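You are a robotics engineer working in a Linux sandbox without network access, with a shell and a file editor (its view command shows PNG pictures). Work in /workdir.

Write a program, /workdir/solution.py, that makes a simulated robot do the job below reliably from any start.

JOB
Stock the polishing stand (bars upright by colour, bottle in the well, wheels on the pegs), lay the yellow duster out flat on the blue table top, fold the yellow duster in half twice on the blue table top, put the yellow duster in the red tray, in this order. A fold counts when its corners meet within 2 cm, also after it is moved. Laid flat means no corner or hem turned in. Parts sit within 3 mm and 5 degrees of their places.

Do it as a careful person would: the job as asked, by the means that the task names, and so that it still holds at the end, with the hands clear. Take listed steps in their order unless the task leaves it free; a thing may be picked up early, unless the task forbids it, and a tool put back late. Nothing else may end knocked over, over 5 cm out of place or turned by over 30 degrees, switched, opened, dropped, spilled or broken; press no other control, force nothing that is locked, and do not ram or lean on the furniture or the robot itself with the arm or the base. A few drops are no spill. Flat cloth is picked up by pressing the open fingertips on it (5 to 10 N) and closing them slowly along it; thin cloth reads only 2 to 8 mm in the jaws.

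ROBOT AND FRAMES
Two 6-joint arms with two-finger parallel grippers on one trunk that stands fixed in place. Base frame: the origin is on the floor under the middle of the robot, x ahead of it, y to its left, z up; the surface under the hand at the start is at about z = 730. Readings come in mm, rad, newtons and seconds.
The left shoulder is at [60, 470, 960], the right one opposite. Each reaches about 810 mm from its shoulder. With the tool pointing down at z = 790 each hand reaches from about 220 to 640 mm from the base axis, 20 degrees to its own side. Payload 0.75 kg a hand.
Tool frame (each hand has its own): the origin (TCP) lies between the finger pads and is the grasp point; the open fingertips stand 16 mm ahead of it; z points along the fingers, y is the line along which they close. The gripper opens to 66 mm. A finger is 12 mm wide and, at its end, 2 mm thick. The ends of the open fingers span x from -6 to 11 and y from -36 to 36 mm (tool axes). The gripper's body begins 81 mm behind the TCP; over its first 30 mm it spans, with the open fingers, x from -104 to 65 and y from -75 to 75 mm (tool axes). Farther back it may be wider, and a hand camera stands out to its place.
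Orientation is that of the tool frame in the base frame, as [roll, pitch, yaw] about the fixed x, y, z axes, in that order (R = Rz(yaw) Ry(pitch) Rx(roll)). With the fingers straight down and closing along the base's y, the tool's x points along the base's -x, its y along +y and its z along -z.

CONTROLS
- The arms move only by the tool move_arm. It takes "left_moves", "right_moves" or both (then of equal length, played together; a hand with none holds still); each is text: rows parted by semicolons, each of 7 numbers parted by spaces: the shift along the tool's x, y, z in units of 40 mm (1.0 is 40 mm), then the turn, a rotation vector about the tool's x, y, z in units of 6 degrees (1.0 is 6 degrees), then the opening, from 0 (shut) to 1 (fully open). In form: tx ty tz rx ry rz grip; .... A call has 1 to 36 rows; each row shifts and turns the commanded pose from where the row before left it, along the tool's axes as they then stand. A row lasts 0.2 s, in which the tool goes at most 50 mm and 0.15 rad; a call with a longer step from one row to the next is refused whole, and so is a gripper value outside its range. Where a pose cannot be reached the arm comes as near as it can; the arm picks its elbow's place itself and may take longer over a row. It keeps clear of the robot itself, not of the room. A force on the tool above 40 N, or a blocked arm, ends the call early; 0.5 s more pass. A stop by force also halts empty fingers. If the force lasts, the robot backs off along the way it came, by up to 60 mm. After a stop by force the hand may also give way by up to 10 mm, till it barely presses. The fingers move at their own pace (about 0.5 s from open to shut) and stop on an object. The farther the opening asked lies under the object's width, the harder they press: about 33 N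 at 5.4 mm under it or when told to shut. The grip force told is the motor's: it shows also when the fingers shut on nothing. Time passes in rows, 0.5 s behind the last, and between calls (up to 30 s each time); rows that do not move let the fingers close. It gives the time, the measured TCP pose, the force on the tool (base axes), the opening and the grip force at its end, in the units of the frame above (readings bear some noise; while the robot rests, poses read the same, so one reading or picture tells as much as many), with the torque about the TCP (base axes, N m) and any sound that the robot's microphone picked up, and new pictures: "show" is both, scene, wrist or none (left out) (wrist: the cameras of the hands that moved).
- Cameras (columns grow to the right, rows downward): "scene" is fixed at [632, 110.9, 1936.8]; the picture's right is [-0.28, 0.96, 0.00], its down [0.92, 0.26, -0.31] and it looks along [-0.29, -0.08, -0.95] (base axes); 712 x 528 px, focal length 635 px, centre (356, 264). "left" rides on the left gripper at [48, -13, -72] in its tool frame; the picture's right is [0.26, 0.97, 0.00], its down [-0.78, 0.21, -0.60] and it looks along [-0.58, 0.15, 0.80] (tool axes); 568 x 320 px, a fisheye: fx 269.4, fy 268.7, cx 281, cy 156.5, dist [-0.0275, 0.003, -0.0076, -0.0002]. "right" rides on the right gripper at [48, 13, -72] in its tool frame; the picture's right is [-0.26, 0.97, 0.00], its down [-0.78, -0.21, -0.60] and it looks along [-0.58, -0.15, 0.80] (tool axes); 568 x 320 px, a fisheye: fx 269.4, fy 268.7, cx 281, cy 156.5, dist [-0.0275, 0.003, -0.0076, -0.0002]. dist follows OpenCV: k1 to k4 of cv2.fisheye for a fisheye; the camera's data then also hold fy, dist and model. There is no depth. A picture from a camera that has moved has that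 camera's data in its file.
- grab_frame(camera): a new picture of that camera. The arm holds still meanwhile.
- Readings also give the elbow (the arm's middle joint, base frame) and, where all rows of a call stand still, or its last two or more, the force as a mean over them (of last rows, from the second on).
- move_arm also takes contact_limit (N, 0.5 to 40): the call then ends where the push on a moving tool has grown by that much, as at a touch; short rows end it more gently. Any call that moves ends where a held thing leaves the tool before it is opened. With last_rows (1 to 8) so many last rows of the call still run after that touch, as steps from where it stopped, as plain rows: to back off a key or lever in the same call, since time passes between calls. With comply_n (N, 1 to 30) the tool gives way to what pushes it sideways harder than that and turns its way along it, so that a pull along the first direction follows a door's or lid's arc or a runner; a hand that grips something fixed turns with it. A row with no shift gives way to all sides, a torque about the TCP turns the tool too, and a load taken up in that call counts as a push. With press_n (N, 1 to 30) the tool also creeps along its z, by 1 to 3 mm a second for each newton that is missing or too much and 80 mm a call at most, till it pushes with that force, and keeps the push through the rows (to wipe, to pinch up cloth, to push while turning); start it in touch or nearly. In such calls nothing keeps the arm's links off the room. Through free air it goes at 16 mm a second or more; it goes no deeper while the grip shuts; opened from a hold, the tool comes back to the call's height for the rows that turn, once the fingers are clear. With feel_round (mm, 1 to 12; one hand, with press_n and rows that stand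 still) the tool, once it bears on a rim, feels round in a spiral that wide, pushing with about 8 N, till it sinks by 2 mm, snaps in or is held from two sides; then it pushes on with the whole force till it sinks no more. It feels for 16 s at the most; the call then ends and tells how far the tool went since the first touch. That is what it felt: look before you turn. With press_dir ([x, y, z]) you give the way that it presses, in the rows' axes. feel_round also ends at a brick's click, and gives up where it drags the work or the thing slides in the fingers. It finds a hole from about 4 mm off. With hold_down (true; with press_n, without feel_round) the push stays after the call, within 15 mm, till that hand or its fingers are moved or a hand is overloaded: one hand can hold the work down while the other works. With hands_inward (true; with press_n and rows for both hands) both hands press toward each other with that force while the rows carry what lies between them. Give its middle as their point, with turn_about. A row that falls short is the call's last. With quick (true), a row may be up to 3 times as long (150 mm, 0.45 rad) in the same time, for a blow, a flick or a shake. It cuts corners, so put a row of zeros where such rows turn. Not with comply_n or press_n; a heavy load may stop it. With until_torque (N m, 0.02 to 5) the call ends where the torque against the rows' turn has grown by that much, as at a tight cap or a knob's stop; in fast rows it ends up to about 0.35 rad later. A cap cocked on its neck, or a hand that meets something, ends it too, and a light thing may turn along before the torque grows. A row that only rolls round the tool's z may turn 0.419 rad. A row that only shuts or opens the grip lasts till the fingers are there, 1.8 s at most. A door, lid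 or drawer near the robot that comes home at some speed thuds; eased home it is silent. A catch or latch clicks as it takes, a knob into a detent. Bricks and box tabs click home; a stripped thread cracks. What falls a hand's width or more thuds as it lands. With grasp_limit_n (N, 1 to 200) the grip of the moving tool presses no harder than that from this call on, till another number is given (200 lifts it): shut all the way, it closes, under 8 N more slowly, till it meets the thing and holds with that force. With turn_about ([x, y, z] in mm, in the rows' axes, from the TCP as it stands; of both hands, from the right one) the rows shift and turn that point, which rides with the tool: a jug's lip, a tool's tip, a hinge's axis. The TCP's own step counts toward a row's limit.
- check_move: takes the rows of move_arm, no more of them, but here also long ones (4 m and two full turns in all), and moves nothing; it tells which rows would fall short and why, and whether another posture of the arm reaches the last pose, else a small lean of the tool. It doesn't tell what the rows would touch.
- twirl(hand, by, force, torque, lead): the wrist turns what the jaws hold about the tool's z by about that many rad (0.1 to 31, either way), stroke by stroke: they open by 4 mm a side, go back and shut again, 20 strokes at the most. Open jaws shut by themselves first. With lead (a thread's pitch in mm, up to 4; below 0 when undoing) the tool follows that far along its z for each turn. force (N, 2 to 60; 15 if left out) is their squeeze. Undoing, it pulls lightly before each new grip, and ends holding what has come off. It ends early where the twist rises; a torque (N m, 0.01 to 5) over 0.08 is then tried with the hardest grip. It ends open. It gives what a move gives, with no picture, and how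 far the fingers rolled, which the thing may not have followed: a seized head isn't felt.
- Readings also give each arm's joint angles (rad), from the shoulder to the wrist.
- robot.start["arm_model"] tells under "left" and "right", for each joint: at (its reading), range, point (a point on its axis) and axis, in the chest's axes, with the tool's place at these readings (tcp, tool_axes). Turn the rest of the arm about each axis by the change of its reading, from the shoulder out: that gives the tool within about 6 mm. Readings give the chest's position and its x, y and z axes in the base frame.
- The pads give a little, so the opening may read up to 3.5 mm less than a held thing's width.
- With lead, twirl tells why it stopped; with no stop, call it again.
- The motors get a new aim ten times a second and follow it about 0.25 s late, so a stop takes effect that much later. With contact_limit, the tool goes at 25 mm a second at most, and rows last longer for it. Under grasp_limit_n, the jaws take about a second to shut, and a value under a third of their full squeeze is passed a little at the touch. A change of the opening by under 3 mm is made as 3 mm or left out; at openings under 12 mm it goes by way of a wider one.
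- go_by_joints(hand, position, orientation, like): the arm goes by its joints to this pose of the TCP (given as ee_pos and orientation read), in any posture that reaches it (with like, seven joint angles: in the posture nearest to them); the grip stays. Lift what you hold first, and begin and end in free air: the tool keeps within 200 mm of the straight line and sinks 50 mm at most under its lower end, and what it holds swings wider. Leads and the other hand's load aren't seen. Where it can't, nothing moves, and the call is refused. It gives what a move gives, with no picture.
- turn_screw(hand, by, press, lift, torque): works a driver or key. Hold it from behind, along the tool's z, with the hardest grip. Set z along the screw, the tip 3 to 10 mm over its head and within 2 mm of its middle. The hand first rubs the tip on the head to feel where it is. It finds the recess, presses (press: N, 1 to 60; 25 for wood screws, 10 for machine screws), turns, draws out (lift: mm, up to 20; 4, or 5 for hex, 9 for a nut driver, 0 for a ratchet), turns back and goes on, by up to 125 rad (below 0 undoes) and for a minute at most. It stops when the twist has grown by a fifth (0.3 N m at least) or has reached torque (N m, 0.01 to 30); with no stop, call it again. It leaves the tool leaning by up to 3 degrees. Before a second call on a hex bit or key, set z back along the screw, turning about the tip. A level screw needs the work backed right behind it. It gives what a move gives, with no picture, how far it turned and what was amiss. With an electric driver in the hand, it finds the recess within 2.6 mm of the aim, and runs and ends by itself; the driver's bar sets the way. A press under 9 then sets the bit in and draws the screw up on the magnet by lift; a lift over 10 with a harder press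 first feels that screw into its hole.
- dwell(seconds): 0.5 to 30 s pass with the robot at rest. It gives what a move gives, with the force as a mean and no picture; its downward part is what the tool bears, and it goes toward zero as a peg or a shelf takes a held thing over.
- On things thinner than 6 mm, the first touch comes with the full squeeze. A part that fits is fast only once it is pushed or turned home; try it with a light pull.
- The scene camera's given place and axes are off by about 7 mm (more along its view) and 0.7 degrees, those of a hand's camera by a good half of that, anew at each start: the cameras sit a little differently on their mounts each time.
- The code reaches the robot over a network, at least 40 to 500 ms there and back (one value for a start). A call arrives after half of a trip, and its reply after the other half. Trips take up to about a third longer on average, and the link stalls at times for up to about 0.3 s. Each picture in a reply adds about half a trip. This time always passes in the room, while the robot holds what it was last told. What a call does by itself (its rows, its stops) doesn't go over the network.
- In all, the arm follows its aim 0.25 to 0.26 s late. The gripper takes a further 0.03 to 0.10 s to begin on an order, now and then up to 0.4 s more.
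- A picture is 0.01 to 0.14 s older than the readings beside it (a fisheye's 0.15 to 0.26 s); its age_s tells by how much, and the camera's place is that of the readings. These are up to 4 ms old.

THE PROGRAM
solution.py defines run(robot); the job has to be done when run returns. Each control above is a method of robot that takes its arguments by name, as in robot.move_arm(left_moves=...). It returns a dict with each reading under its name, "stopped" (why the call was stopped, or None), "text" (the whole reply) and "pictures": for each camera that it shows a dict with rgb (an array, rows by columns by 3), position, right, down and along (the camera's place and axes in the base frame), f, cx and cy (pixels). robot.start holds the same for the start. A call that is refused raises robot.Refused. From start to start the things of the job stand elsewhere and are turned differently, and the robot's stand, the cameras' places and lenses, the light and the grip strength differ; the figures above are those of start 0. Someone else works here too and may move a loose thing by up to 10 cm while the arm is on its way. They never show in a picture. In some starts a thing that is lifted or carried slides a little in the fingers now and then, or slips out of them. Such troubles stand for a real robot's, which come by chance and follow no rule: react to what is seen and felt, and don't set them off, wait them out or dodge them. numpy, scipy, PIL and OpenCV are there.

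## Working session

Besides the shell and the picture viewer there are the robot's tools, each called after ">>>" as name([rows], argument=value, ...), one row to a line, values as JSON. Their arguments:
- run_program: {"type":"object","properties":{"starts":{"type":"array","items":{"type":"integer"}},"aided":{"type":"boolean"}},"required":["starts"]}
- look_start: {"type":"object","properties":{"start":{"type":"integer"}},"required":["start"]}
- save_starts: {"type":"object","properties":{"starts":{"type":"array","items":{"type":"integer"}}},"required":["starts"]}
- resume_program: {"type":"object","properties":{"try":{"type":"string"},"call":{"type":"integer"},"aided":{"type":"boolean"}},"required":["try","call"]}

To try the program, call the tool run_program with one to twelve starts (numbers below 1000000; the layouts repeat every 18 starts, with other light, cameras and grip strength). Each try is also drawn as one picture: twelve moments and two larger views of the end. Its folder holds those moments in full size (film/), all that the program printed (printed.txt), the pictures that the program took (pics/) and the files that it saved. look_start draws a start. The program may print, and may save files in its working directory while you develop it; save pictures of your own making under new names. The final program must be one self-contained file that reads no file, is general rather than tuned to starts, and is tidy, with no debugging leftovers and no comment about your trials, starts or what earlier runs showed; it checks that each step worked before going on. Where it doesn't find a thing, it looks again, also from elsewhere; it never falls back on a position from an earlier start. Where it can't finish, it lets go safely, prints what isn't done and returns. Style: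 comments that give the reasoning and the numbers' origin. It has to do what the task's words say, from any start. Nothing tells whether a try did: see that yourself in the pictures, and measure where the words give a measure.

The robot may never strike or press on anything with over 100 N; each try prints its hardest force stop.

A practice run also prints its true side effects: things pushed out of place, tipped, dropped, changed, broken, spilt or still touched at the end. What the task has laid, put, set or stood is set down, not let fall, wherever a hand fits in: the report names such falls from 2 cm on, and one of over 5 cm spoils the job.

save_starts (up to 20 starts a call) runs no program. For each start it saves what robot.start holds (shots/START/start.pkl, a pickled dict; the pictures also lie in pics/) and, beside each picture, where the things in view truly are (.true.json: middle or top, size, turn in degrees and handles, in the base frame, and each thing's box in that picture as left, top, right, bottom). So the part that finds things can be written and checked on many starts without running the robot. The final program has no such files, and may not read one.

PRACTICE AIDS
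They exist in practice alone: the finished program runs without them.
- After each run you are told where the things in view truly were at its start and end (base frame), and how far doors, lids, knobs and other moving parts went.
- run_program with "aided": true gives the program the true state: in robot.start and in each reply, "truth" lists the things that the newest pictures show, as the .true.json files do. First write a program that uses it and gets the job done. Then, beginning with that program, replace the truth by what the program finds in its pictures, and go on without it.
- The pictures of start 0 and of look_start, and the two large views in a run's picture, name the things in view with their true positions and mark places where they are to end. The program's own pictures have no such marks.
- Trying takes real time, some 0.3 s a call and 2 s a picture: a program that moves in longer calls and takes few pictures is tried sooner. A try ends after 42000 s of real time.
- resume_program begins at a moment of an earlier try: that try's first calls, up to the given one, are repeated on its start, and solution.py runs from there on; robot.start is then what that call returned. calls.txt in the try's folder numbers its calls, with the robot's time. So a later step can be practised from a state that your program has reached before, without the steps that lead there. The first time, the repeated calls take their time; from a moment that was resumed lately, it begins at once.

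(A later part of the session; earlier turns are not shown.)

```bash
cd /workdir && cat src/55_cloth.py src/60_hands.py
```

```text
# ---------------------------------------------------------------- seeing the duster

SIDE = 292.0                            # of the square duster, measured in pictures of it lying flat
STEP = 2.0
SHORTEST_HEM = 85.0                     # on less there is no room for both hands


def cross(a, b):
    return a[..., 0] * b[..., 1] - a[..., 1] * b[..., 0]


class Corner:
    """A point of the outline with the directions of the two borders that leave it."""

    def __init__(self, point, legs, bow, view):
        self.point, self.legs = point, legs
        self.inward = unit(legs[0] + legs[1])
        self.angle = np.arccos(np.clip(legs[0] @ legs[1], -1, 1))
        # How unlike the duster's own corner it is, whose hems run straight and at a right angle: 1 to 2 for those.
        self.doubt = abs(self.angle - np.pi / 2) / (10 * DEG) + bow / 2
        # Folds make corners too, but mostly blunt ones, and their bulges are unevenly lit.
        grid = np.array([(a, b, 1) for a in range(5, 50, 3) for b in range(5, 50, 3) if a + b < 62], float)
        shade = np.log(view.colours(view.project(grid @ [[*legs[0], 0], [*legs[1], 0], at(point, 2)]), 0.5)[:, :2].mean(1) + 4)
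        uneven = np.std(shade - grid @ np.linalg.lstsq(grid, shade, rcond=None)[0])
        self.chance = 1 / (1 + np.exp(max(0.0, self.angle - np.pi / 2) / (10 * DEG)) * (uneven / 0.06) ** 1.6)

    @property
    def clean(self):
        return self.doubt < 3.3

    def inside(self, depth):
        return self.point + depth * self.inward


class Hem:
    """A straight stretch of the outline from a corner on; a whole one ends at the next corner."""

    def __init__(self, corner, end, side, whole):
        self.corner, self.end, self.whole = corner, end, whole
        self.way, self.length = unit(end - corner.point), norm(end - corner.point)
        self.inward = side * left_of(self.way)


class Cloth:
    """The duster's outline on the table, counterclockwise, with a point every STEP mm."""

    def __init__(self, view, blob, height):
        self.view = view
        contours = cv2.findContours(blob.astype(np.uint8), cv2.RETR_EXTERNAL, cv2.CHAIN_APPROX_NONE)[0]
        pixels = gaussian_filter1d(max(contours, key=len)[:, 0].astype(float), 1.0, axis=0, mode="wrap")
        pixels = self.on_edge(pixels)
        points = view.lift(pixels, height)[:, :2]
        if cross(points, np.roll(points, -1, 0)).sum() < 0:
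            points = points[::-1]
        along = np.r_[0, np.cumsum(norm(points - np.roll(points, -1, 0)))]
        self.outline = np.array([np.interp(np.arange(0, along[-1], STEP), along[:-1], axis) for axis in points.T]).T
        self.area = cross(points, np.roll(points, -1, 0)).sum() / 2
        self.middle = view.lift(mask_pixels(blob).mean(0), height)[:2]
        pixels = view.project(np.c_[self.outline, np.full(len(self.outline), TABLE_Z + height)])
        columns, rows = np.rint(pixels).astype(int).T
        self.free = view.shows(pixels) & grown(view.clear, -3)[rows.clip(0, blob.shape[0] - 1),
                                                               columns.clip(0, blob.shape[1] - 1)]

    def on_edge(self, pixels):
        """Move border pixels to where the colour is half way from yellow to its surroundings."""
        along = unit(np.roll(pixels, -2, 0) - np.roll(pixels, 2, 0))
        normals, offsets = np.c_[-along[:, 1], along[:, 0]], np.arange(-3, 3.1, 0.5)
        yellow = self.view.colours(pixels[:, None] + offsets[:, None] * normals[:, None]) @ (1.0, 0.3, -1.0)
        change = np.diff(yellow, axis=1) ** 2
        shift = change @ (offsets[1:] - 0.25) / (change.sum(1) + 1e-6)
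        return pixels + gaussian_filter1d(shift, 1.0, mode="wrap")[:, None] * normals

    def corners(self):
        """The outline's convex bends, sharpest first."""
        points, span = self.outline, int(30 / STEP)
        back, ahead = unit(np.roll(points, span, 0) - points), unit(np.roll(points, -span, 0) - points)
        angles = np.arctan2(cross(ahead, back), np.sum(ahead * back, 1)) % (2 * np.pi)
        found = []
        for k in np.argsort(angles):
            around = np.arange(k - span, k + span + 1) % len(points)
            if angles[k] > 140 * DEG or angles[around].min() < angles[k] or not self.free[around[5:-5]].all():
                continue
            lines, bow = [], 0.0
            for side in (1, -1):
                leg = (k + side * np.arange(int(8 / STEP), int(60 / STEP))) % len(points)
                leg = points[leg[self.free[leg]]] if self.free[leg].sum() > 8 else points[leg]
                axes = np.linalg.svd(leg - leg.mean(0))[2]
                lines.append((leg.mean(0), axes[0] * np.sign(axes[0] @ (leg.mean(0) - points[k]))))
                bow = max(bow, np.abs((leg - leg.mean(0)) @ axes[1]).max())
            (a, u), (b, v) = lines
            meet = a + u * cross(b - a, v) / (cross(u, v) + 1e-9)
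            blunt = norm(meet - points[k])
            found.append(Corner(meet if blunt < 8 else points[k], (u, v), max(bow, blunt / 3), self.view))
        return found

    def hems(self):
        """The straight stretches of the outline that begin at a corner, the most promising first."""
        corners, found = [corner for corner in self.corners() if corner.doubt < 4.5], []
        for corner, side in itertools.product(corners, (1, -1)):
            first = np.argmin(norm(self.outline - corner.point))
            indices = (first + side * np.arange(int((SIDE + 24) / STEP))) % len(self.outline)
            run = self.outline[indices] - corner.point
            for k in range(len(run) - 1, int(SHORTEST_HEM / STEP), -1):
                way, length = unit(run[k]), norm(run[k])
                if (np.abs(cross(run[:k], way)).max() < 4 + length / 30 and way @ corner.legs[side < 0] > np.cos(20 * DEG)
                        and length > SHORTEST_HEM and self.free[indices[:k]].mean() > 0.8):
                    partners = [other for other in corners if norm(other.point - corner.point - run[k]) < 28
                                and norm(other.point - corner.point) > SIDE - 30]
                    found.append(Hem(corner, partners[0].point if partners else corner.point + run[k], side,
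                                     bool(partners)))
                    break
        return sorted(found, key=lambda hem: -hem.length * (1 if hem.whole else hem.corner.chance ** 0.5))

    def rectangle(self):
        """Corners of the rectangle along whose sides most of the outline runs, counterclockwise."""
        points = self.outline[self.free]
        (x, y), size, angle = cv2.minAreaRect(points.astype(np.float32))

        def misses(v):
            local = np.abs((points - v[:2]) @ rot_z(v[2])[:2, :2])
            return (local - v[3:]).max(1)

        v = least_squares(misses, [x, y, angle * DEG, size[0] / 2, size[1] / 2], loss="cauchy",
                          f_scale=2.0, x_scale=[1, 1, 0.01, 1, 1]).x
        return v[:2] + (v[3:] * [(1, 1), (-1, 1), (-1, -1), (1, -1)]) @ rot_z(v[2])[:2, :2].T

    def frame(self):
        """That rectangle's middle, the direction of its sides that point away from the robot, and its depth and width."""
        corners = self.rectangle()
        sides = np.roll(corners, -1, 0) - corners
        k = np.argmax(unit(sides)[:, 0])
        return corners.mean(0), unit(sides[k]), norm(sides[[k, k - 1]])

    def chord(self, point, way, half_width=12.0):
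        """The middle and the length of the cloth's extent along `way` through a point."""
        offsets = self.outline - point
        along = offsets[np.abs(cross(offsets, way)) < half_width] @ way
        if not along.min(initial=0) < 0 < along.max(initial=0):
            raise Lost
        back, front = np.median(along[along < 0]), np.median(along[along > 0])
        return point + (back + front) / 2 * way, front - back

    def nearest(self, point):
        return self.outline[np.argmin(norm(self.outline - point))]

    def inside(self, point, depth, aside):
        """The spot `depth` inside the outline, so far clockwise from a point of it."""
        k = np.argmin(norm(self.outline - point)) - int(aside / STEP)
        before, here, after = self.outline[np.arange(k - 6, k + 7, 6) % len(self.outline)]
        return here + depth * left_of(unit(after - before))

    def flat(self):
        """Whether the whole square shows, with four sharp corners."""
        corners = self.rectangle()
        sharp = [corner.point for corner in self.corners() if corner.doubt < 3.6]
        return (self.area > 0.965 * SIDE ** 2 and np.abs(sides_of(corners) - SIDE).max() < 9 and len(sharp) == 4
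                and self.shortfall(corners) < 16)

    def shortfall(self, corners):
        """How far the outline stays from the worst of these corners."""
        return max(norm(self.outline - corner).min() for corner in corners)


def sides_of(corners):
    return norm(corners - np.roll(corners, -1, 0))


def cloth_in(view, height=2.0):
    """The duster as a picture shows it, taken to lie so high over the table; None if it doesn't show."""
    found = blobs(grown(grown(view.painted("yellow"), 2), -2), 300)
    return Cloth(view, found[0], height) if found else None
# ---------------------------------------------------------------- pinching and carrying cloth

PINCH = np.array([TIP_X, 0.0, TIP])     # where the fingertips meet, in the tool frame
SPAN = 36.0                             # the opening with which a pinch begins; from less the cloth slips out
PRESS = 6.0                             # N; with the joints' friction the fingertips then press about 9
TILTS = np.arange(-24, 79, 3) * DEG
# Corner points of what the hand has within the box of its body: bracket, rails, camera, wrist and fingers.
HAND_SHAPE = np.vstack([box_points(-104, 0, -42, 42, -111, -81), box_points(-28, 28, -75, 75, -111, -81),
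                        box_points(30, 72, -34, 34, -110, -61), box_points(-45, 45, -45, 45, -260, -140),
                        box_points(-2, 9, -20, 20, TIP, TIP)])


class Lost(Exception):
    """A hand did not get the duster, or no longer has it."""


def tips_at(point, heading, lean=0.0, pitch=0.0, roll=0.0):
    """A hand with its fingertips at a point, and the ridge in its jaws along `heading`. The fingers swing from
    straight down by `lean` along the ridge, which leaves the jaws level, and then by `pitch` to its left."""
    R = rot(pitch * rot_z(heading)[:, 0]) @ hand_turn(heading, lean) @ rot_z(-roll)
    return Pose(point - R @ PINCH, R)


def reaching(arm, point, heading, least=-np.inf, roll=0.0):
    """Such poses for each of the TILTS in the arm's plane, with no less lean than `least`."""
    off = bearing(arm, point) - heading
    leans = np.maximum(least, np.arcsin(np.sin(TILTS) * np.cos(off)))
    pitches = np.arctan(np.tan(TILTS) * np.sin(off))
    return [tips_at(point, heading, lean, pitch, roll) for lean, pitch in zip(leans, pitches)]


def least_lean(apart):
    """Hands that face each other have to lean apart by so much, or their brackets meet."""
    return min(36 * DEG, (255 - apart) * 0.22 * DEG)


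def tips(arm):
    return arm.pose(PINCH)


def holding(arm):
    return 0.8 < arm.width < 16         # empty jaws read 0, a pinch of the duster 2 and more


def angle_of(way):
    return np.arctan2(way[1], way[0])


def left_of(way):
    return np.array([-way[1], way[0]])


def bearing(arm, point):
    """The heading from the shoulder to a point: leaning this way lengthens the reach most."""
    return angle_of(point[:2] - arm.shoulder[:2])


def heading_of(pose):
    """The heading that a hand has when it is set upright by the shortest turn."""
    axis = np.cross(pose.R[:, 2], -UP)
    return angle_of(-rot(unit(axis) * np.arctan2(norm(axis), -pose.R[2, 2])) @ pose.R[:, 0])


def hands_gaps(lefts, rights):
    """The gap between the hands for each pair of these poses: the widest slab that fits between them."""
    yaw = angle_of(lefts[0](PINCH) - rights[0](PINCH))
    normals = np.array([(rot_z(yaw + turn * DEG) @ rot_y(tilt * DEG))[:, 0]
                        for turn in (-30, 0, 30) for tilt in range(-45, 46, 15)]).T
    left, right = (np.array([pose(HAND_SHAPE) for pose in poses]) @ normals for poses in (lefts, rights))
    return (left.min(1)[:, None] - right.max(1)).max(2)


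def paced(stations, speed):
    """One row of numbers for each row of a move through these stations."""
    lengths = np.r_[0, np.cumsum(norm(np.diff(stations, axis=0)) + 1e-3)]
    marks = lengths[-1] * np.r_[0, eased(lengths[-1] / speed)]
    return np.array([np.interp(marks, lengths, column) for column in np.transpose(stations)]).T


def laying(run, length):
    """(way gone, height) for laying down what hangs `length` below the fingertips, on a run of that length.

    The lower hem touches down at once and is swept along the table, so that it trails and can't turn
    under. Then the hands come down on the arc on which a chain that drags on the table is just taut.
    """
    return [(20, 0.85 * length), (run - 0.68 * length - 12, 0.78 * length), (run - 0.46 * length - 12, 0.66 * length),
            (run - 0.27 * length - 12, 0.47 * length), (run - 0.09 * length - 12, 0.22 * length + 6), (run, 24), (run, 8)]


class Pincher(Stocker):
    rolls = None                        # by how much each hand, as it pinched, was turned from facing the other

    def carried(self, arm, options):
        """A path through one of each row's poses: it tilts the hand as little and as smoothly as the reach and
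        the things around allow. The first row of `options` is where the hand stands."""
        offs = np.array([rotvec(arm.pose.R @ pose.R.T) for pose in options[0]])
        first = np.argmin(norm(offs))
        columns, body = self.obstacles(), hand_points(8)
        change = np.abs(TILTS - TILTS[:, None])
        change += 99 * (change > 7 * DEG)
        totals, rows, choices = 9 * change[first], [], []
        for k, poses in enumerate(options[1:], 1):
            askew = rot(offs[first] * max(0.0, 1 - k / max(12, 0.6 * len(options))))     # what the hand is turned otherwise goes out on the way
            rows.append([Pose(pose(PINCH) - askew @ pose.R @ PINCH, askew @ pose.R) for pose in poses])
            costs = 0.3 * np.abs(TILTS) + [100 * max(0.0, 0.05 - arm.room(pose)) + 0.3 * max(0.0, 15 - min(
                columns.clearance(pose(body)), pose(HAND_BODY)[:, 2].min() - TABLE_Z)) for pose in rows[-1]]
            choices.append((totals + change).argmin(1))
            totals = (totals + change).min(1) + costs
        path, k = [], totals.argmin()
        for poses, choice in zip(rows[::-1], choices[::-1]):
            path.insert(0, poses[k])
            k = choice[k]
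        gap, room = min(columns.clearance(pose(body)) for pose in path), min(arm.room(pose) for pose in path)
        if gap < 8 or room < 0: note("CARRY TIGHT", arm.name, gap, room)
        return path

    def carry(self, arm, points, heading=None, speed=22.0):
        """Take the fingertips through the points. The hand ends turned to `heading`, or else in line with the arm."""
        points = paced([tips(arm), *points], speed)
        near, far = bearing(arm, points[0]), bearing(arm, points[-1])
        headings = np.linspace(near + wrap(heading_of(arm.pose) - near),
                               far + (0.0 if heading is None else wrap(heading - far)), len(points))
        self.bear({arm: self.carried(arm, [reaching(arm, *row) for row in zip(points, headings)])})

    def carry_both(self, middles, apart, speed=22.0, toe=0.0):
        """Take the middle between both hands' fingertips through the points. By the second one the hands are
        side by side and so far apart. With `toe` they turn the ends of what they hold away from the robot."""
        left, right = tips(self.left), tips(self.right)
        undone = np.maximum(0.0, 1 - np.arange(len(middles) + 1) / 2)
        yaws, spans = undone * wrap(angle_of(left - right) - np.pi / 2), apart + undone * (norm(left - right) - apart)
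        stations = paced(np.c_[[(left + right) / 2, *middles], 200 * yaws, spans], speed)    # a turn counts 200 mm a rad
        paths = {arm: self.carried(arm, [
            reaching(arm, (x, y, z) + side * span / 2 * rot_z(turn / 200)[:, 1], turn / 200 - side * np.pi / 2,
                     least_lean(span), self.rolls[arm.name] - side * toe) for x, y, z, turn, span in stations])
            for arm, side in zip(self.arms, (1, -1))}
        gap = min(hands_gaps([a], [b]).min() for a, b in zip(*paths.values()))
        if gap < 10: note("HANDS TIGHT", gap)
        self.bear(paths)

    def bear(self, paths):
        if self.play(paths):
            raise Lost
        self.check_hold(*paths)

    def check_hold(self, *arms):
        if not all(holding(arm) for arm in arms):
            raise Lost

    def pinch_options(self, arm, spot, along, turns, span):
        """(cost, pose) for the ways to pinch at a spot, with the ridge turned from the direction `along` by
        one of `turns`. Upright and unturned is best."""
        columns, points, ahead = self.obstacles(), hand_points(span), bearing(arm, spot)
        options = []
        for turn, flip in itertools.product(np.multiply(turns, DEG), (0, np.pi)):
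            heading = angle_of(along) + turn + flip
            off = abs(wrap(heading - ahead))
            for lean in np.arange(-36, 37, 6) * DEG if off < 150 * DEG else ():
                pose = tips_at(at(spot, 0), heading, lean)
                if min(arm.room(pose), arm.room(hovering(pose, 75))) > 0.02:
                    gap = min(columns.clearance(pose(points)), columns.clearance(hovering(pose, 75)(points)))
                    if gap > 4:
                        options.append((1.5 * abs(lean) + lean ** 2 + abs(turn) + 0.25 * off - min(gap, 20) / 20, pose))
        return options

    def pinch_pose(self, arm, spot, along, turns=(0,), span=SPAN):
        """The best of those poses, or None."""
        options = self.pinch_options(arm, spot, along, turns, span)
        return min(options, key=lambda option: option[0], default=(0, None))[1]

    def best_pair(self, lefts, rights):
        """Of both hands' options, the cheapest pair (cost, left pose, right pose) that leaves room between the
        hands, and with which the wrists can turn till the hands are side by side; or None."""
        if not lefts or not rights:
            return None
        turn = wrap(np.pi / 2 - angle_of(lefts[0][1](PINCH) - rights[0][1](PINCH)))
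        costs = [np.array([cost + 99 * (abs(wrap(heading_of(pose) - bearing(arm, pose.p)) + turn) > 145 * DEG)
                           for cost, pose in options]) for arm, options in zip(self.arms, (lefts, rights))]
        lefts, rights = ([pose for _, pose in options] for options in (lefts, rights))
        totals = costs[0][:, None] + costs[1] + 99 * (hands_gaps(lefts, rights) < 15) + abs(turn) / 2
        i, k = np.unravel_index(totals.argmin(), totals.shape)
        return (totals[i, k], lefts[i], rights[k]) if totals[i, k] < 50 and abs(turn) < 112 * DEG else None

    def pinch_both(self, left, right, span=SPAN):
        """Pinch at both poses, the farther one first. Returns how far apart the fingertips are."""
        facing = angle_of(left(PINCH) - right(PINCH))
        self.rolls = {"left": heading_of(left) - facing - np.pi, "right": heading_of(right) - facing}
        for arm, pose in sorted(zip(self.arms, (left, right)), key=lambda pair: -pair[1].p[0]):
            self.pinch(arm, pose, span)
        return norm(tips(self.left) - tips(self.right))

    def pinch(self, arm, pose, span=SPAN, shift=(0.0, 0.0)):
        """Press the open fingertips on the table at a pose and close them, going by `shift` meanwhile."""
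        if pose is None:
            raise Lost
        self.fly(arm, hovering(pose, 75), opening=span)
        self.go(arm, hovering(pose, 18), speed=15)
        self.play({arm: [pose.raised(9)]})
        self.press(arm, PRESS, 8)
        here = arm.pose
        note("pressed", arm.name, tips(arm), here.p - pose.p, arm.force, "heading", heading_of(pose) / DEG, "lean", np.arccos(min(1, -pose.R[2, 2])) / DEG)
        widths = np.r_[np.linspace(span, 13, int(span / 6) - 1)[1:], 0, 0]       # the jaws take no small steps under 12 mm
        self.play({arm: [here.moved(np.r_[shift, 0] * (1 - width / span)) for width in widths]}, {arm: widths},
                  pressing=True, press_n=PRESS, press_dir=list(arm.aim_R.T @ -UP), grasp_limit_n=200)
        note("pinched", arm.name, arm.pose.p - pose.p, arm.force, arm.width)
        self.check_hold(arm)

    def let_go(self, *arms):
        self.hold_still({arm: 24.0 for arm in arms}, 2)
        self.play({arm: line(arm.pose, hovering(arm.pose, FLIGHT), 15) for arm in arms})
```

```bash
cd /workdir && cat src/70_duster.py src/80_fold.py
```

```text
# ---------------------------------------------------------------- spreading the duster

X, Y = np.eye(2)
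# A hem is pinched with one finger on the bare table, so that no strip is left over that could turn under.
HEM_SPAN, HEM_DEPTH, HEM_END = 32.0, 12.0, 15.0
HANG = SIDE - 24                        # of the duster below two such pinches
ANY_TURN = range(-90, 90, 18)
LONG_GRIP = 185.0
GRAB = 27.0                             # a tip that may be anything is pinched this far in
TOE = 15 * DEG                          # bows the hanging duster so that its lower corners point away from the robot


class Spreader(Pincher):

    @property
    def bed(self):
        """The middle of the duster's place: between stand and tray, as near as platform and table allow."""
        near = max(PLATFORM_X + 72, self.table.p[0] - TABLE_HALF[0] + 20)
        stand = self.stand(box_points(*STAND_BOX))[:, 1].max()
        # The right arm runs out of reach when the table stands far to the left, so keep to the stand's side.
        return np.array([near + SIDE / 2, min(stand + SIDE / 2 + 34, (stand + self.tray(TRAY)[:, 1].min()) / 2)])

    @property
    def farthest(self):
        """How far ahead the fingertips may go, for the rails on the wall."""
        return self.table.p[0] + TABLE_HALF[0] - 46

    def duster(self, height=2.0):
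        """The duster's outline in a new picture from above."""
        for _ in range(3):
            view = self.look()
            cloth = cloth_in(view, height)
            if cloth:
                self.find_tray(view)
                return cloth
        raise Lost

    def within_reach(self, middle, apart, toe):
        """Whether both hands, side by side, can hold the duster so far apart about this point."""
        columns, body = self.obstacles(), hand_points(8)
        return all(any(arm.room(pose) > 0.03 and columns.clearance(pose(body)) > 4 for pose in reaching(
            arm, middle + side * apart / 2 * np.r_[Y, 0], -side * np.pi / 2, least_lean(apart), self.rolls[arm.name] - side * toe))
            for arm, side in zip(self.arms, (1, -1)))

    def hoist(self, middle, apart, height, toe=0.0):
        """Lift what both hands hold, by way of the duster's place, till it hangs free at `middle`."""
        here, via = (tips(self.left) + tips(self.right))[:2] / 2, np.array([self.bed[0], middle[1]])
        self.carry_both([at((2 * here + via) / 3, 0.55 * height), at((via + middle) / 2, height + 25),
                         at(middle, height + 4)], apart, toe=toe)

    def corner_pose(self, arm, corner):
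        """A pinch whose ridge runs along one of the corner's hems; along the diagonal it often won't rise."""
        for leg, across in (corner.legs, corner.legs[::-1]):
            spot = corner.point + 18 * leg + 21 * across if corner.clean else corner.inside(GRAB)
            pose = self.pinch_pose(arm, spot, leg, (-10, 0, 10) if corner.clean else (-30, -15, 0, 15, 30))
            if pose:
                return pose
        return None

    def hem_grip(self, cloth, hem, exact):
        """Both hands' poses as far apart on a hem as they can get, or None.

        An `exact` grip has both corners with the ridges along the hem, and the duster beyond it.
        """
        stations = [HEM_END, hem.length - HEM_END]
        if not exact:
            stations += [station for trim in (20, 45, 70) for station in (HEM_END + trim, hem.length - HEM_END - trim)
                         if hem.length - trim > LONG_GRIP + 2 * HEM_END]
        options, grips = {}, []
        for arm, station in itertools.product(self.arms, stations):
            at_corner = station < 30 or hem.whole and station > hem.length - 30
            spot = cloth.nearest(hem.corner.point + station * hem.way) + HEM_DEPTH * hem.inward
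            turns = (-10, 0, 10) if exact else (-10, 0, 10, 80, 90, 100) if at_corner else ANY_TURN
            options[arm, station] = self.pinch_options(arm, spot, hem.way, turns, HEM_SPAN)
        for left, right in itertools.permutations(stations, 2):
            if abs(left - right) < min(LONG_GRIP, hem.length - 2 * HEM_END - 1) or exact and cross(hem.inward, hem.way) * (left - right) < 0:
                continue
            pair = self.best_pair(options[self.left, left], options[self.right, right])
            if pair:
                grips.append((pair[0] - abs(left - right) / 20 + 0.5 * (left < right), *pair[1:]))
        return min(grips, key=lambda grip: grip[0])[1:] if grips else None

    def lay_back(self, apart, y):
        """Let the duster hang from both hands and lay it on its place, from the far edge to the near one."""
        end = np.array([self.bed[0] - SIDE / 2 + 18, y])
        longest = np.hypot(HANG, max(0.0, SIDE - 2 * HEM_END - apart))
        run, toe = min(longest + 80, self.farthest - end[0]), TOE * (apart > LONG_GRIP)
        while run > HANG and not self.within_reach(at(end + run * X, longest), apart, toe):
            run -= 5
        self.hoist(end + run * X, apart, longest, toe)
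        cloth_truth(self, "sheet")
        note("run", run, apart)
        self.carry_both([at(end + (run - step) * X, height) for step, height in laying(run, HANG)], apart, 17, toe)
        cloth_truth(self, "laid")
        self.let_go(*self.arms)

    def sweep_out(self, apart):
        """Lift what both hands hold and sweep it forward, so that its lower hem trails flat on the robot's side.

        The right hand can't come down beside the stand, so it lets go half way, and the left sets the duster down.
        """
        start = self.bed - (SIDE / 2 + 10) * X
        run = min(HANG + 76, self.farthest - start[0])
        self.hoist(start, apart, np.hypot(HANG, max(0.0, SIDE - 2 * HEM_END - apart)), -TOE)
        cloth_truth(self, "sheet")
        stations = [at(start + step * X, height) for step, height in laying(run, HANG)]
        self.carry_both(stations[:4], apart, 17, -TOE)
        self.hold_still({self.right: 30.0}, 2)
        self.carry(self.left, [at((min(x, self.farthest - 65), y + apart / 2), z - TABLE_Z) for x, y, z in stations[4:]],
                   heading_of(self.left.pose), 17)
        cloth_truth(self, "laid")
        self.let_go(*self.arms)

    def trail(self, cloth):
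        """Hang the duster from one point, which untangles it, and drag it away from the robot.

        What hangs lowest is always one of its own corners, and that comes to trail on the table.
        """
        corners = sorted(cloth.corners(), key=lambda corner: -corner.chance)
        for arm in self.arms:
            poses = itertools.chain((self.corner_pose(arm, corner) for corner in corners), [self.pinch_pose(arm, cloth.middle, X, ANY_TURN)])
            pose = next(filter(None, poses), None)
            if pose:
                break
        self.pinch(arm, pose)
        if arm is self.right:       # only fetch it
            spot = self.bed - (60, 60)
            return self.carry(arm, [tips(arm) + 380 * UP, at(spot, 380), at(spot, 15)])
        start, end = self.bed - (150, 215), np.array([min(self.bed[0] + 190, self.farthest - 70), self.bed[1] + 95])
        self.carry(arm, [tips(arm) + 200 * UP, at((start + self.bed) / 2, 400), at(start, 400)])
        cloth_truth(self, "hung!")
        self.carry(arm, [at(start + part * (end - start), height)
                         for part, height in ((0.05, 335), (0.55, 265), (0.85, 170), (1, 90), (1, 15))])
        self.let_go(arm)

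    def put_down(self, arm):
        """Lower what a hand holds onto the duster's place, clear of stand and tray, and let go."""
        low, high = ((-100, -80), (100, 130)) if arm is self.left else ((-110, -130), (-60, -100))
        spot, height = np.clip(tips(arm)[:2], self.bed + low, self.bed + high), tips(arm)[2] - TABLE_Z
        try:
            if holding(arm) and height > 32:
                self.carry(arm, [at(spot, max(60, 0.7 * height)), at(spot, 15)])
        except Lost:
            pass
        self.let_go(arm)

    def release(self):
        """Put down whatever the hands hold, and take them out of the picture. The left has more reach and goes last."""
        if holding(self.left) and self.right.width < 16:
            self.let_go(self.right)
            self.park(self.right)
        for arm in sorted(self.arms, key=holding):
            if arm.width < 16:
                self.put_down(arm)
            self.park(arm)

    def spread(self, rounds=12):
        """Lay the duster out flat. Returns its outline.

        Held at a corner and at a point of its hem, the duster hangs with that corner's other hem free, and
        so that shows whole when it is laid. Swept forward by a long hem, it shows its whole near hem.
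        By that it is laid out: a pinched corner keeps its direction in the jaws, so it has to go in front.
        """
        done = ""
        for _ in range(rounds):
            try:
                cloth = self.duster()
                cloth_truth(self, "SPREAD?")
                note("RECT", cloth.frame()[2], cloth.shortfall(cloth.rectangle()), cloth.area ** .5, [(round(float(k.doubt), 1), round(float(k.chance), 1)) for k in cloth.corners() if k.doubt < 4.5],
                     [(round(h.length), h.whole) for h in cloth.hems()])
                checkpoint(self)
                if cloth.flat():
                    return cloth
                # A duster that lies double can pass for a smaller one, time after time.
                stuck = len(done.split("T")[-1]) >= (3 if cloth.area < 0.55 * SIDE ** 2 else 9)
                hem, grip, exact = self.best_grip(cloth, not done.endswith("LL")) if not stuck else (None,) * 3
                if not hem:
                    done += "T"
                    self.trail(cloth)
                else:
                    done += "L" if exact else "S" if norm(grip[0](PINCH) - grip[1](PINCH)) > LONG_GRIP - 5 else "W"
                    note("HEM", hem.corner.point, hem.end, hem.corner.chance, done)
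                    apart = self.pinch_both(*grip, HEM_SPAN) - 3
                    if done[-1] == "S":
                        self.sweep_out(apart)
                    else:
                        spare = max(0.0, SIDE - 2 * HEM_END - apart)        # of the held hem, beyond the second hand
                        on_right = norm(tips(self.right)[:2] - hem.corner.point) < hem.length / 2
                        self.lay_back(apart, self.bed[1] - spare * (0.5 if on_right else 0.2))
                note("DID", done)
            except Lost:
                note("LOST", done, [l.split(", in ")[1] for l in traceback.format_exc().split("\n") if ", in " in l][1:])
            self.release()
        raise Failed("the duster is not laid out flat")

    def best_grip(self, cloth, last):
        """The hem to take next, the hands' poses, and whether it is an exact grip, as the `last` lay needs one."""
        hems = [hem for hem in cloth.hems() if hem.whole or hem.corner.chance > 0.25]
        wholes = sorted((hem for hem in hems if hem.whole and last), key=lambda hem: -hem.inward[0])
        for hem, exact in [(hem, True) for hem in wholes] + [(hem, False) for hem in hems]:
            grip = self.hem_grip(cloth, hem, exact)
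            if grip:
                return hem, grip, exact
        return None, None, None
# ---------------------------------------------------------------- folding, and the tray

INSET = 24.0                            # the first fold's line is pinched this far in from the side hems
HALF_HANG = SIDE / 2 - 11               # of the halves below the pinch


class Folder(Spreader):
    """Folds by pinching the fold's own line: lifted there, the halves hang side by side and are laid down as one."""

    def fold_across(self, cloth):
        """The first fold: both hands take the middles of the side hems, and the far half ends on top."""
        middle, ahead, _ = cloth.frame()
        across = left_of(ahead)
        middle, width = cloth.chord(middle, across)
        spots = {arm: cloth.chord(middle + side * (width / 2 - INSET) * across, ahead)[0] for arm, side in zip(self.arms, (1, -1))}
        note("spots", *spots.values())
        pair = self.best_pair(*(self.pinch_options(arm, spot, across, (0,), SPAN) for arm, spot in spots.items()))
        if not pair:
            raise Lost
        apart = self.pinch_both(*pair[1:])
        cloth_truth(self, "pinched!")
        end, run = self.bed - (SIDE / 2 - 45) * X, HALF_HANG + 70
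        self.carry_both([at(middle, 150), at(end + (run - 10) * X, 160), at(end + run * X, HALF_HANG + 8)], apart, 15)
        cloth_truth(self, "hung!")
        self.carry_both([at(end + (run - step) * X, height) for step, height in laying(run, HALF_HANG)], apart, 17)
        cloth_truth(self, "laid")
        self.let_go(*self.arms)

    def fold_along(self, cloth):
        """The second fold: the left hand takes the strip's middle, and its right half ends on top."""
        arm = self.left
        middle, ahead, _ = cloth.frame()
        across = left_of(ahead)
        spot = cloth.chord(middle + 20 * ahead, across, 35)[0] - 20 * ahead - 3 * across
        note("spot", spot)
        self.pinch(arm, self.pinch_pose(arm, spot, ahead))
        cloth_truth(self, "pinched!")
        end, run = np.array([spot[0] + 10, self.bed[1] + 110]), HALF_HANG + 70
        self.carry(arm, [at(spot, 150), at(end - (run - 10) * Y, 160), at(end - run * Y, HALF_HANG + 8)], 0.0, 15)
        cloth_truth(self, "hung!")
        self.carry(arm, [at(end - (run - step) * Y, height + 2) for step, height in laying(run, HALF_HANG)], 0.0, 17)
        cloth_truth(self, "laid")
        self.let_go(arm)

    def into_tray(self, cloth):
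        """Take the packet by its folded edge and lay it in the tray.

        A pinch from above would get the top layer only. So one finger pins all the layers and stays,
        while the other comes from the bare table and turns the edge up against it.
        """
        arm, span, inset = self.left, 60.0, 32.0
        middle, ahead, _ = cloth.frame()
        across = left_of(ahead)
        middle, length = cloth.chord(middle, across, 30)
        pose = self.pinch_pose(arm, middle + (length / 2 - inset + span / 2) * across, ahead, span=span)
        self.pinch(arm, pose, span, -0.45 * span * across)
        cloth_truth(self, "pinched!")
        way = self.tray.R[:2, 1]
        end = self.tray.p[:2] + 50 * way
        self.carry(arm, [at(tips(arm)[:2] - 20 * across, 100), at(tips(arm)[:2] - 40 * across, 180),
                         at(end - 150 * way, 180)], self.tray.yaw, 15)
        cloth_truth(self, "hung!")
        self.carry(arm, [at(end - step * way, height) for step, height in ((130, 157), (97, 107), (37, 67), (18, 30), (0, 14))],
                   self.tray.yaw, 15)
        self.let_go(arm)
```

```bash
cd /workdir && cat src/00_head.py src/10_arm.py
```

```text
"""Stock the polishing stand, spread the duster, fold it twice and put it in the tray.

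Lengths are mm, angles rad, poses in the base frame unless a name says otherwise.
"""
import itertools

import cv2
import numpy as np
from scipy.ndimage import gaussian_filter1d, map_coordinates
from scipy.optimize import least_squares
from scipy.spatial.transform import Rotation

TABLE_Z = 730.0
TABLE_HALF = np.array([240.0, 500.0])
PLATFORM_X, PLATFORM_Z = 182.0, 836.0   # front edge and top of the slab that carries the arms
TIP = 16.0                              # the fingertips stand this far ahead of the TCP
FULL_OPEN = 66.0
UP = np.array([0.0, 0.0, 1.0])
DOWN = np.diag([-1.0, 1.0, -1.0])       # fingers down, closing along y, hand camera on the robot's side
DEG = np.pi / 180


class Failed(Exception):
    """A step could not be done."""


def rot_z(angle):
    c, s = np.cos(angle), np.sin(angle)
    return np.array([[c, -s, 0.0], [s, c, 0.0], [0.0, 0.0, 1.0]])


def rot_y(angle):
    c, s = np.cos(angle), np.sin(angle)
    return np.array([[c, 0.0, s], [0.0, 1.0, 0.0], [-s, 0.0, c]])


def rot(vector):
    return cv2.Rodrigues(np.asarray(vector, float))[0]


def rotvec(matrix):
    return Rotation.from_matrix(matrix).as_rotvec()


def wrap(angle, period=2 * np.pi):
    return (angle + period / 2) % period - period / 2


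def unit(vector):
    return vector / (np.linalg.norm(vector, axis=-1, keepdims=True) + 1e-12)


def norm(vector):
    return np.linalg.norm(vector, axis=-1)


def at(xy, height):
    """The point that lies `height` over the table at xy."""
    return np.array([xy[0], xy[1], TABLE_Z + height])


def hand_turn(yaw, lean=0.0):
    """Tool axes with the jaws level: `lean` swings the fingers from straight down toward heading `yaw`."""
    return rot_z(yaw) @ rot_y(-lean) @ DOWN


class Pose:
    """A rigid placement; `a * b` chains two, `a(points)` carries points into the outer frame."""

    def __init__(self, p=(0.0, 0.0, 0.0), R=np.eye(3)):
        self.p, self.R = np.array(p, float), np.array(R, float)

    def __mul__(self, other):
        return Pose(self(other.p), self.R @ other.R)

    def __call__(self, points):
        return np.asarray(points, float) @ self.R.T + self.p

    def inv(self):
        return Pose(-self.R.T @ self.p, self.R.T)

    def moved(self, shift, turn=(0.0, 0.0, 0.0)):
        """Shifted, and turned about its own origin, along the outer axes."""
        return Pose(self.p + shift, rot(turn) @ self.R)

    def raised(self, height):
        return Pose(self.p + height * UP, self.R)

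    def backed(self, distance):
        """Drawn back along its own z."""
        return Pose(self.p - distance * self.R[:, 2], self.R)

    def toward(self, other, part):
        return self.moved(part * (other.p - self.p), part * rotvec(other.R @ self.R.T))

    @property
    def yaw(self):
        return np.arctan2(self.R[1, 0], self.R[0, 0])


def on_table(x, y, yaw=0.0):
    return Pose((x, y, TABLE_Z), rot_z(yaw))
# ---------------------------------------------------------------- arms

ROW_MM, ROW_RAD = 48.0, 0.145           # just under what a row may do


class Arm:
    """One arm. Its joint angles are taken in the right arm's sense and always with the elbow up."""

    def __init__(self, name, start):
        self.name = name
        model = start["arm_model"][name]
        points, chest = np.array(model["point"]), np.array([0.0, 0.0, start["chest position"][2]])
        upper = points[3] - points[1]
        self.shoulder = points[1] + chest
        self.upper, self.fore = norm(upper), norm(points[5] - points[3])
        self.hand = norm(np.array(model["tcp"]) - points[5])
        self.crook = np.arctan2(norm(upper[:2]), upper[2]) - model["at"][1]
        ranges = np.delete(np.array(model["range"]), 2, axis=0)
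        # Stay off the joints' ends, off the stretched elbow and off the straight wrist.
        self.low = np.maximum(ranges[:, 0] + 0.08, [-9, -9, self.crook + 0.27, -2.0, 0.2, -9])
        self.high = np.minimum(ranges[:, 1] - 0.06, [9, 9, 2.75, 2.0, 9, 9])
        self.offset = np.zeros(6)       # true joint angles less their readings, found by calibration
        self.side = np.zeros(6)         # the way each joint last moved, -1 to 1
        self.slack = np.zeros(3)        # how far the aim lies inside what the hand presses on
        self.aim_R = DOWN.copy()        # rows are given in the commanded axes; they start straight down
        self.opening = FULL_OPEN
        self.read(start)

    def read(self, reply):
        turn = Rotation.from_euler("xyz", reply[self.name + "_orientation"]).as_matrix()
        self.read_pose = Pose(reply[self.name + "_ee_pos"], turn)
        self.read_q = self.solve(self.read_pose)
        self.width = reply[self.name + "_width"]
        self.force = np.array(reply[self.name + "_contact_force"])

    @property
    def q(self):
        return self.read_q + self.offset

    @property
    def pose(self):
        return self.forward(self.q)

    def joints_at(self, q):
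        """Elbow and wrist."""
        heading = rot_z(q[0])
        elbow = self.shoulder + heading @ rot_y(q[1] + self.crook)[:, 2] * self.upper
        return elbow, elbow + heading @ rot_y(q[1] + q[2])[:, 2] * self.fore

    def forward(self, q):
        R = rot_z(q[0]) @ rot_y(q[1] + q[2]) @ rot_z(q[3]) @ rot_y(q[4]) @ rot_z(q[5])
        return Pose(self.joints_at(q)[1] + self.hand * R[:, 2], R)

    def solve(self, pose):
        """Joint angles for a tool pose; beyond its reach the arm comes out stretched."""
        w = pose.p - self.hand * pose.R[:, 2] - self.shoulder
        cos_bend = (w @ w - self.upper ** 2 - self.fore ** 2) / (2 * self.upper * self.fore)
        bend = np.arccos(np.clip(cos_bend, -1, 1))
        slope = np.arctan2(np.hypot(w[0], w[1]), w[2])
        slope -= np.arctan2(self.fore * np.sin(bend), self.upper + self.fore * np.cos(bend))
        heading = np.arctan2(w[1], w[0])
        M = (rot_z(heading) @ rot_y(slope + bend)).T @ pose.R
        return np.array([heading, slope - self.crook, bend + self.crook, np.arctan2(M[1, 2], M[0, 2]),
                         np.arccos(np.clip(M[2, 2], -1, 1)), np.arctan2(M[2, 1], -M[2, 0])])

    def room(self, pose):
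        """How far the joint nearest to its limit stays off it; below zero the pose is out of reach."""
        q = self.solve(pose)
        return min((q - self.low).min(), (self.high - q).min())

    def play(self, q):
        """How far friction leaves each joint behind its aim: half the gap between the step responses
        in the two directions. It grows with the load, so at the shoulder with the wrist's reach."""
        reach = norm((self.joints_at(q)[1] - self.shoulder)[:2])
        return np.array([2.2, 2.5 + 0.028 * reach, 4.0, 2.0, 2.0, 1.0]) * 1e-3

    def aims(self, path):
        """Poses to command so that the true hand runs through `path`, friction allowed for."""
        last, side = self.q, self.side.copy()
        poses, sides = [self.forward(self.read_q + self.play(last) * side).moved(self.slack)], [side]
        for pose in path:
            q = np.clip(self.solve(pose), self.low - 0.05, self.high + 0.05)
            side = np.clip(side + (q - last) / 1e-3, -1, 1)     # a step of 2 mrad counts as a reversal
            poses.append(self.forward(q - self.offset + self.play(q) * side))
            sides.append(side)
            last = q
        return poses, sides

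    def swing(self, goal, here=None, speed=34.0):
        """A path through free air: the TCP on a straight line, the wrist unwinding as its joints must."""
        here = here or self.pose
        q0, q1 = self.solve(here), self.solve(goal)

        def along(part):
            by_joints = self.forward(q0 + part * (q1 - q0))
            return Pose(here.p + part * (goal.p - here.p), by_joints.R)

        steps = [along(part) for part in np.linspace(0, 1, 9)]
        if min(self.room(pose) for pose in steps[1:-1]) < min(0.0, self.room(here)):
            def along(part):
                return self.forward(q0 + part * (q1 - q0))
            steps = [along(part) for part in np.linspace(0, 1, 9)]
        return [along(part) for part in eased(rows_needed(steps, speed))]


def rows_needed(poses, speed):
    pairs = list(zip(poses, poses[1:]))
    return max(sum(norm(b.p - a.p) for a, b in pairs) / speed,
               sum(norm(rotvec(b.R @ a.R.T)) for a, b in pairs) / 0.11)


def eased(rows):
    """Fractions of a way that takes `rows` rows at full speed, with a soft start and stop."""
    count = int(np.ceil(rows + (1.5 if rows > 1 else 0.5)))
    index = np.arange(count) + 0.5
    pace = np.minimum(1.0, np.minimum(index, count - index) / 1.5)
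    return np.cumsum(pace) / pace.sum()


def line(start, goal, speed=30.0):
    """A straight path, `speed` mm a row at the most."""
    return [start.toward(goal, part) for part in eased(rows_needed([start, goal], speed))]


def through(poses, speed=30.0):
    return [pose for a, b in zip(poses, poses[1:]) for pose in line(a, b, speed)]


class Mover:
    """Plays paths of true tool poses on the robot."""

    def __init__(self, robot):
        self.robot = robot
        self.left, self.right = Arm("left", robot.start), Arm("right", robot.start)
        self.arms = (self.left, self.right)

    def other(self, arm):
        return self.left if arm is self.right else self.right

    def play(self, paths, openings=None, pressing=False, **options):
        """Run {arm: poses}. `openings` gives an arm one width, or one for each pose.

        With `pressing` the path ends against something. Returns why the robot stopped, or None.
        """
        count = max(len(path) for path in paths.values())
        tracks = {}
        for arm, path in paths.items():
            widths = list(np.atleast_1d((openings or {}).get(arm, arm.opening)))
            widths += widths[-1:] * (count - len(widths))
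            tracks[arm] = (*arm.aims(list(path) + [path[-1]] * (count - len(path))), widths)
        rows = {arm: [] for arm in paths}
        for i in range(count):
            pieces = max(max(norm(aims[i + 1].p - aims[i].p) / ROW_MM,
                             norm(rotvec(aims[i + 1].R @ aims[i].R.T)) / ROW_RAD)
                         for aims, _, _ in tracks.values())
            pieces = int(pieces) + 1
            for arm, (aims, sides, widths) in tracks.items():
                step = ((aims[i + 1].p - aims[i].p) / pieces, rotvec(aims[i + 1].R @ aims[i].R.T) / pieces)
                rows[arm] += [(*step, widths[i], sides[i + 1])] * pieces
        stopped = None
        for first in range(0, len(next(iter(rows.values()))), 36):
            stopped = self.send({arm: rows[arm][first:first + 36] for arm in paths}, options)
            if stopped:
                break
        for arm, path in paths.items():
            short = path[-1].p[2] - arm.pose.p[2]
            arm.slack = min(0.0, short) * UP if pressing and not stopped else np.zeros(3)
        return stopped

    def send(self, rows, options):
        texts, turns = {}, {}
        for arm, steps in rows.items():
            R, lines, turns[arm] = arm.aim_R, [], []
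            for shift, turn, width, _ in steps:
                numbers = [*(R.T @ shift / 40), *(R.T @ turn / (6 * DEG)), np.clip(width / FULL_OPEN, 0, 1)]
                lines.append(" ".join("%.5f" % number for number in numbers))
                R = rot(turn) @ R
                turns[arm].append(R)
            texts[arm.name + "_moves"] = ";".join(lines)
        reply = self.robot.move_arm(**texts, **options)
        for arm in self.arms:
            arm.read(reply)
        for arm, steps in rows.items():
            done = -1
            if reply["stopped"]:
                words = reply["stopped"].replace(":", " ").replace(",", " ").split()
                numbers = [int(b) for a, b in zip(words, words[1:]) if a == "row" and b.isdigit()]
                done = min(numbers[0], len(steps)) - 1 if numbers else -1
            arm.aim_R, arm.opening, arm.side = turns[arm][done], steps[done][2], steps[done][3]
            if norm(rotvec(arm.aim_R @ arm.read_pose.R.T)) > 5 * DEG:
                arm.aim_R = arm.read_pose.R     # the robot has taken its aim back to where it stands
        return reply["stopped"]

    def go(self, arm, *goals, speed=30.0, opening=None, **options):
        """Straight lines through the goals."""
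        openings = None if opening is None else {arm: opening}
        return self.play({arm: through([arm.pose, *goals], speed)}, openings, **options)

    def hold_still(self, openings, rows=1, **options):
        """Rows without motion, in which the fingers go to {arm: width, or one width for each row}."""
        steps = {arm: [(np.zeros(3), np.zeros(3), width, arm.side) for width in np.resize(widths, rows)]
                 for arm, widths in openings.items()}
        return self.send(steps, options)

    def press(self, arm, force, way):
        """Creep straight down, by about `way` mm, till the hand pushes with `force`."""
        rows = min(36, int(max(0.0, way) / 3.2) + 4)        # through the air it creeps 16 mm a second
        self.play({arm: [arm.pose.raised(-1.5)] * rows}, pressing=True,
                  press_n=force, press_dir=list(arm.aim_R.T @ -UP))

    def settle(self, goals, within=1.2, tries=3):
        """Correct what friction has left between the hands and their goals."""
        for _ in range(tries):
            off = {arm: [goal] for arm, goal in goals.items()
                   if norm((arm.pose.p - goal.p) * [1, 1, 0.5]) > within}
            if not off:
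                return
            self.play(off)
```

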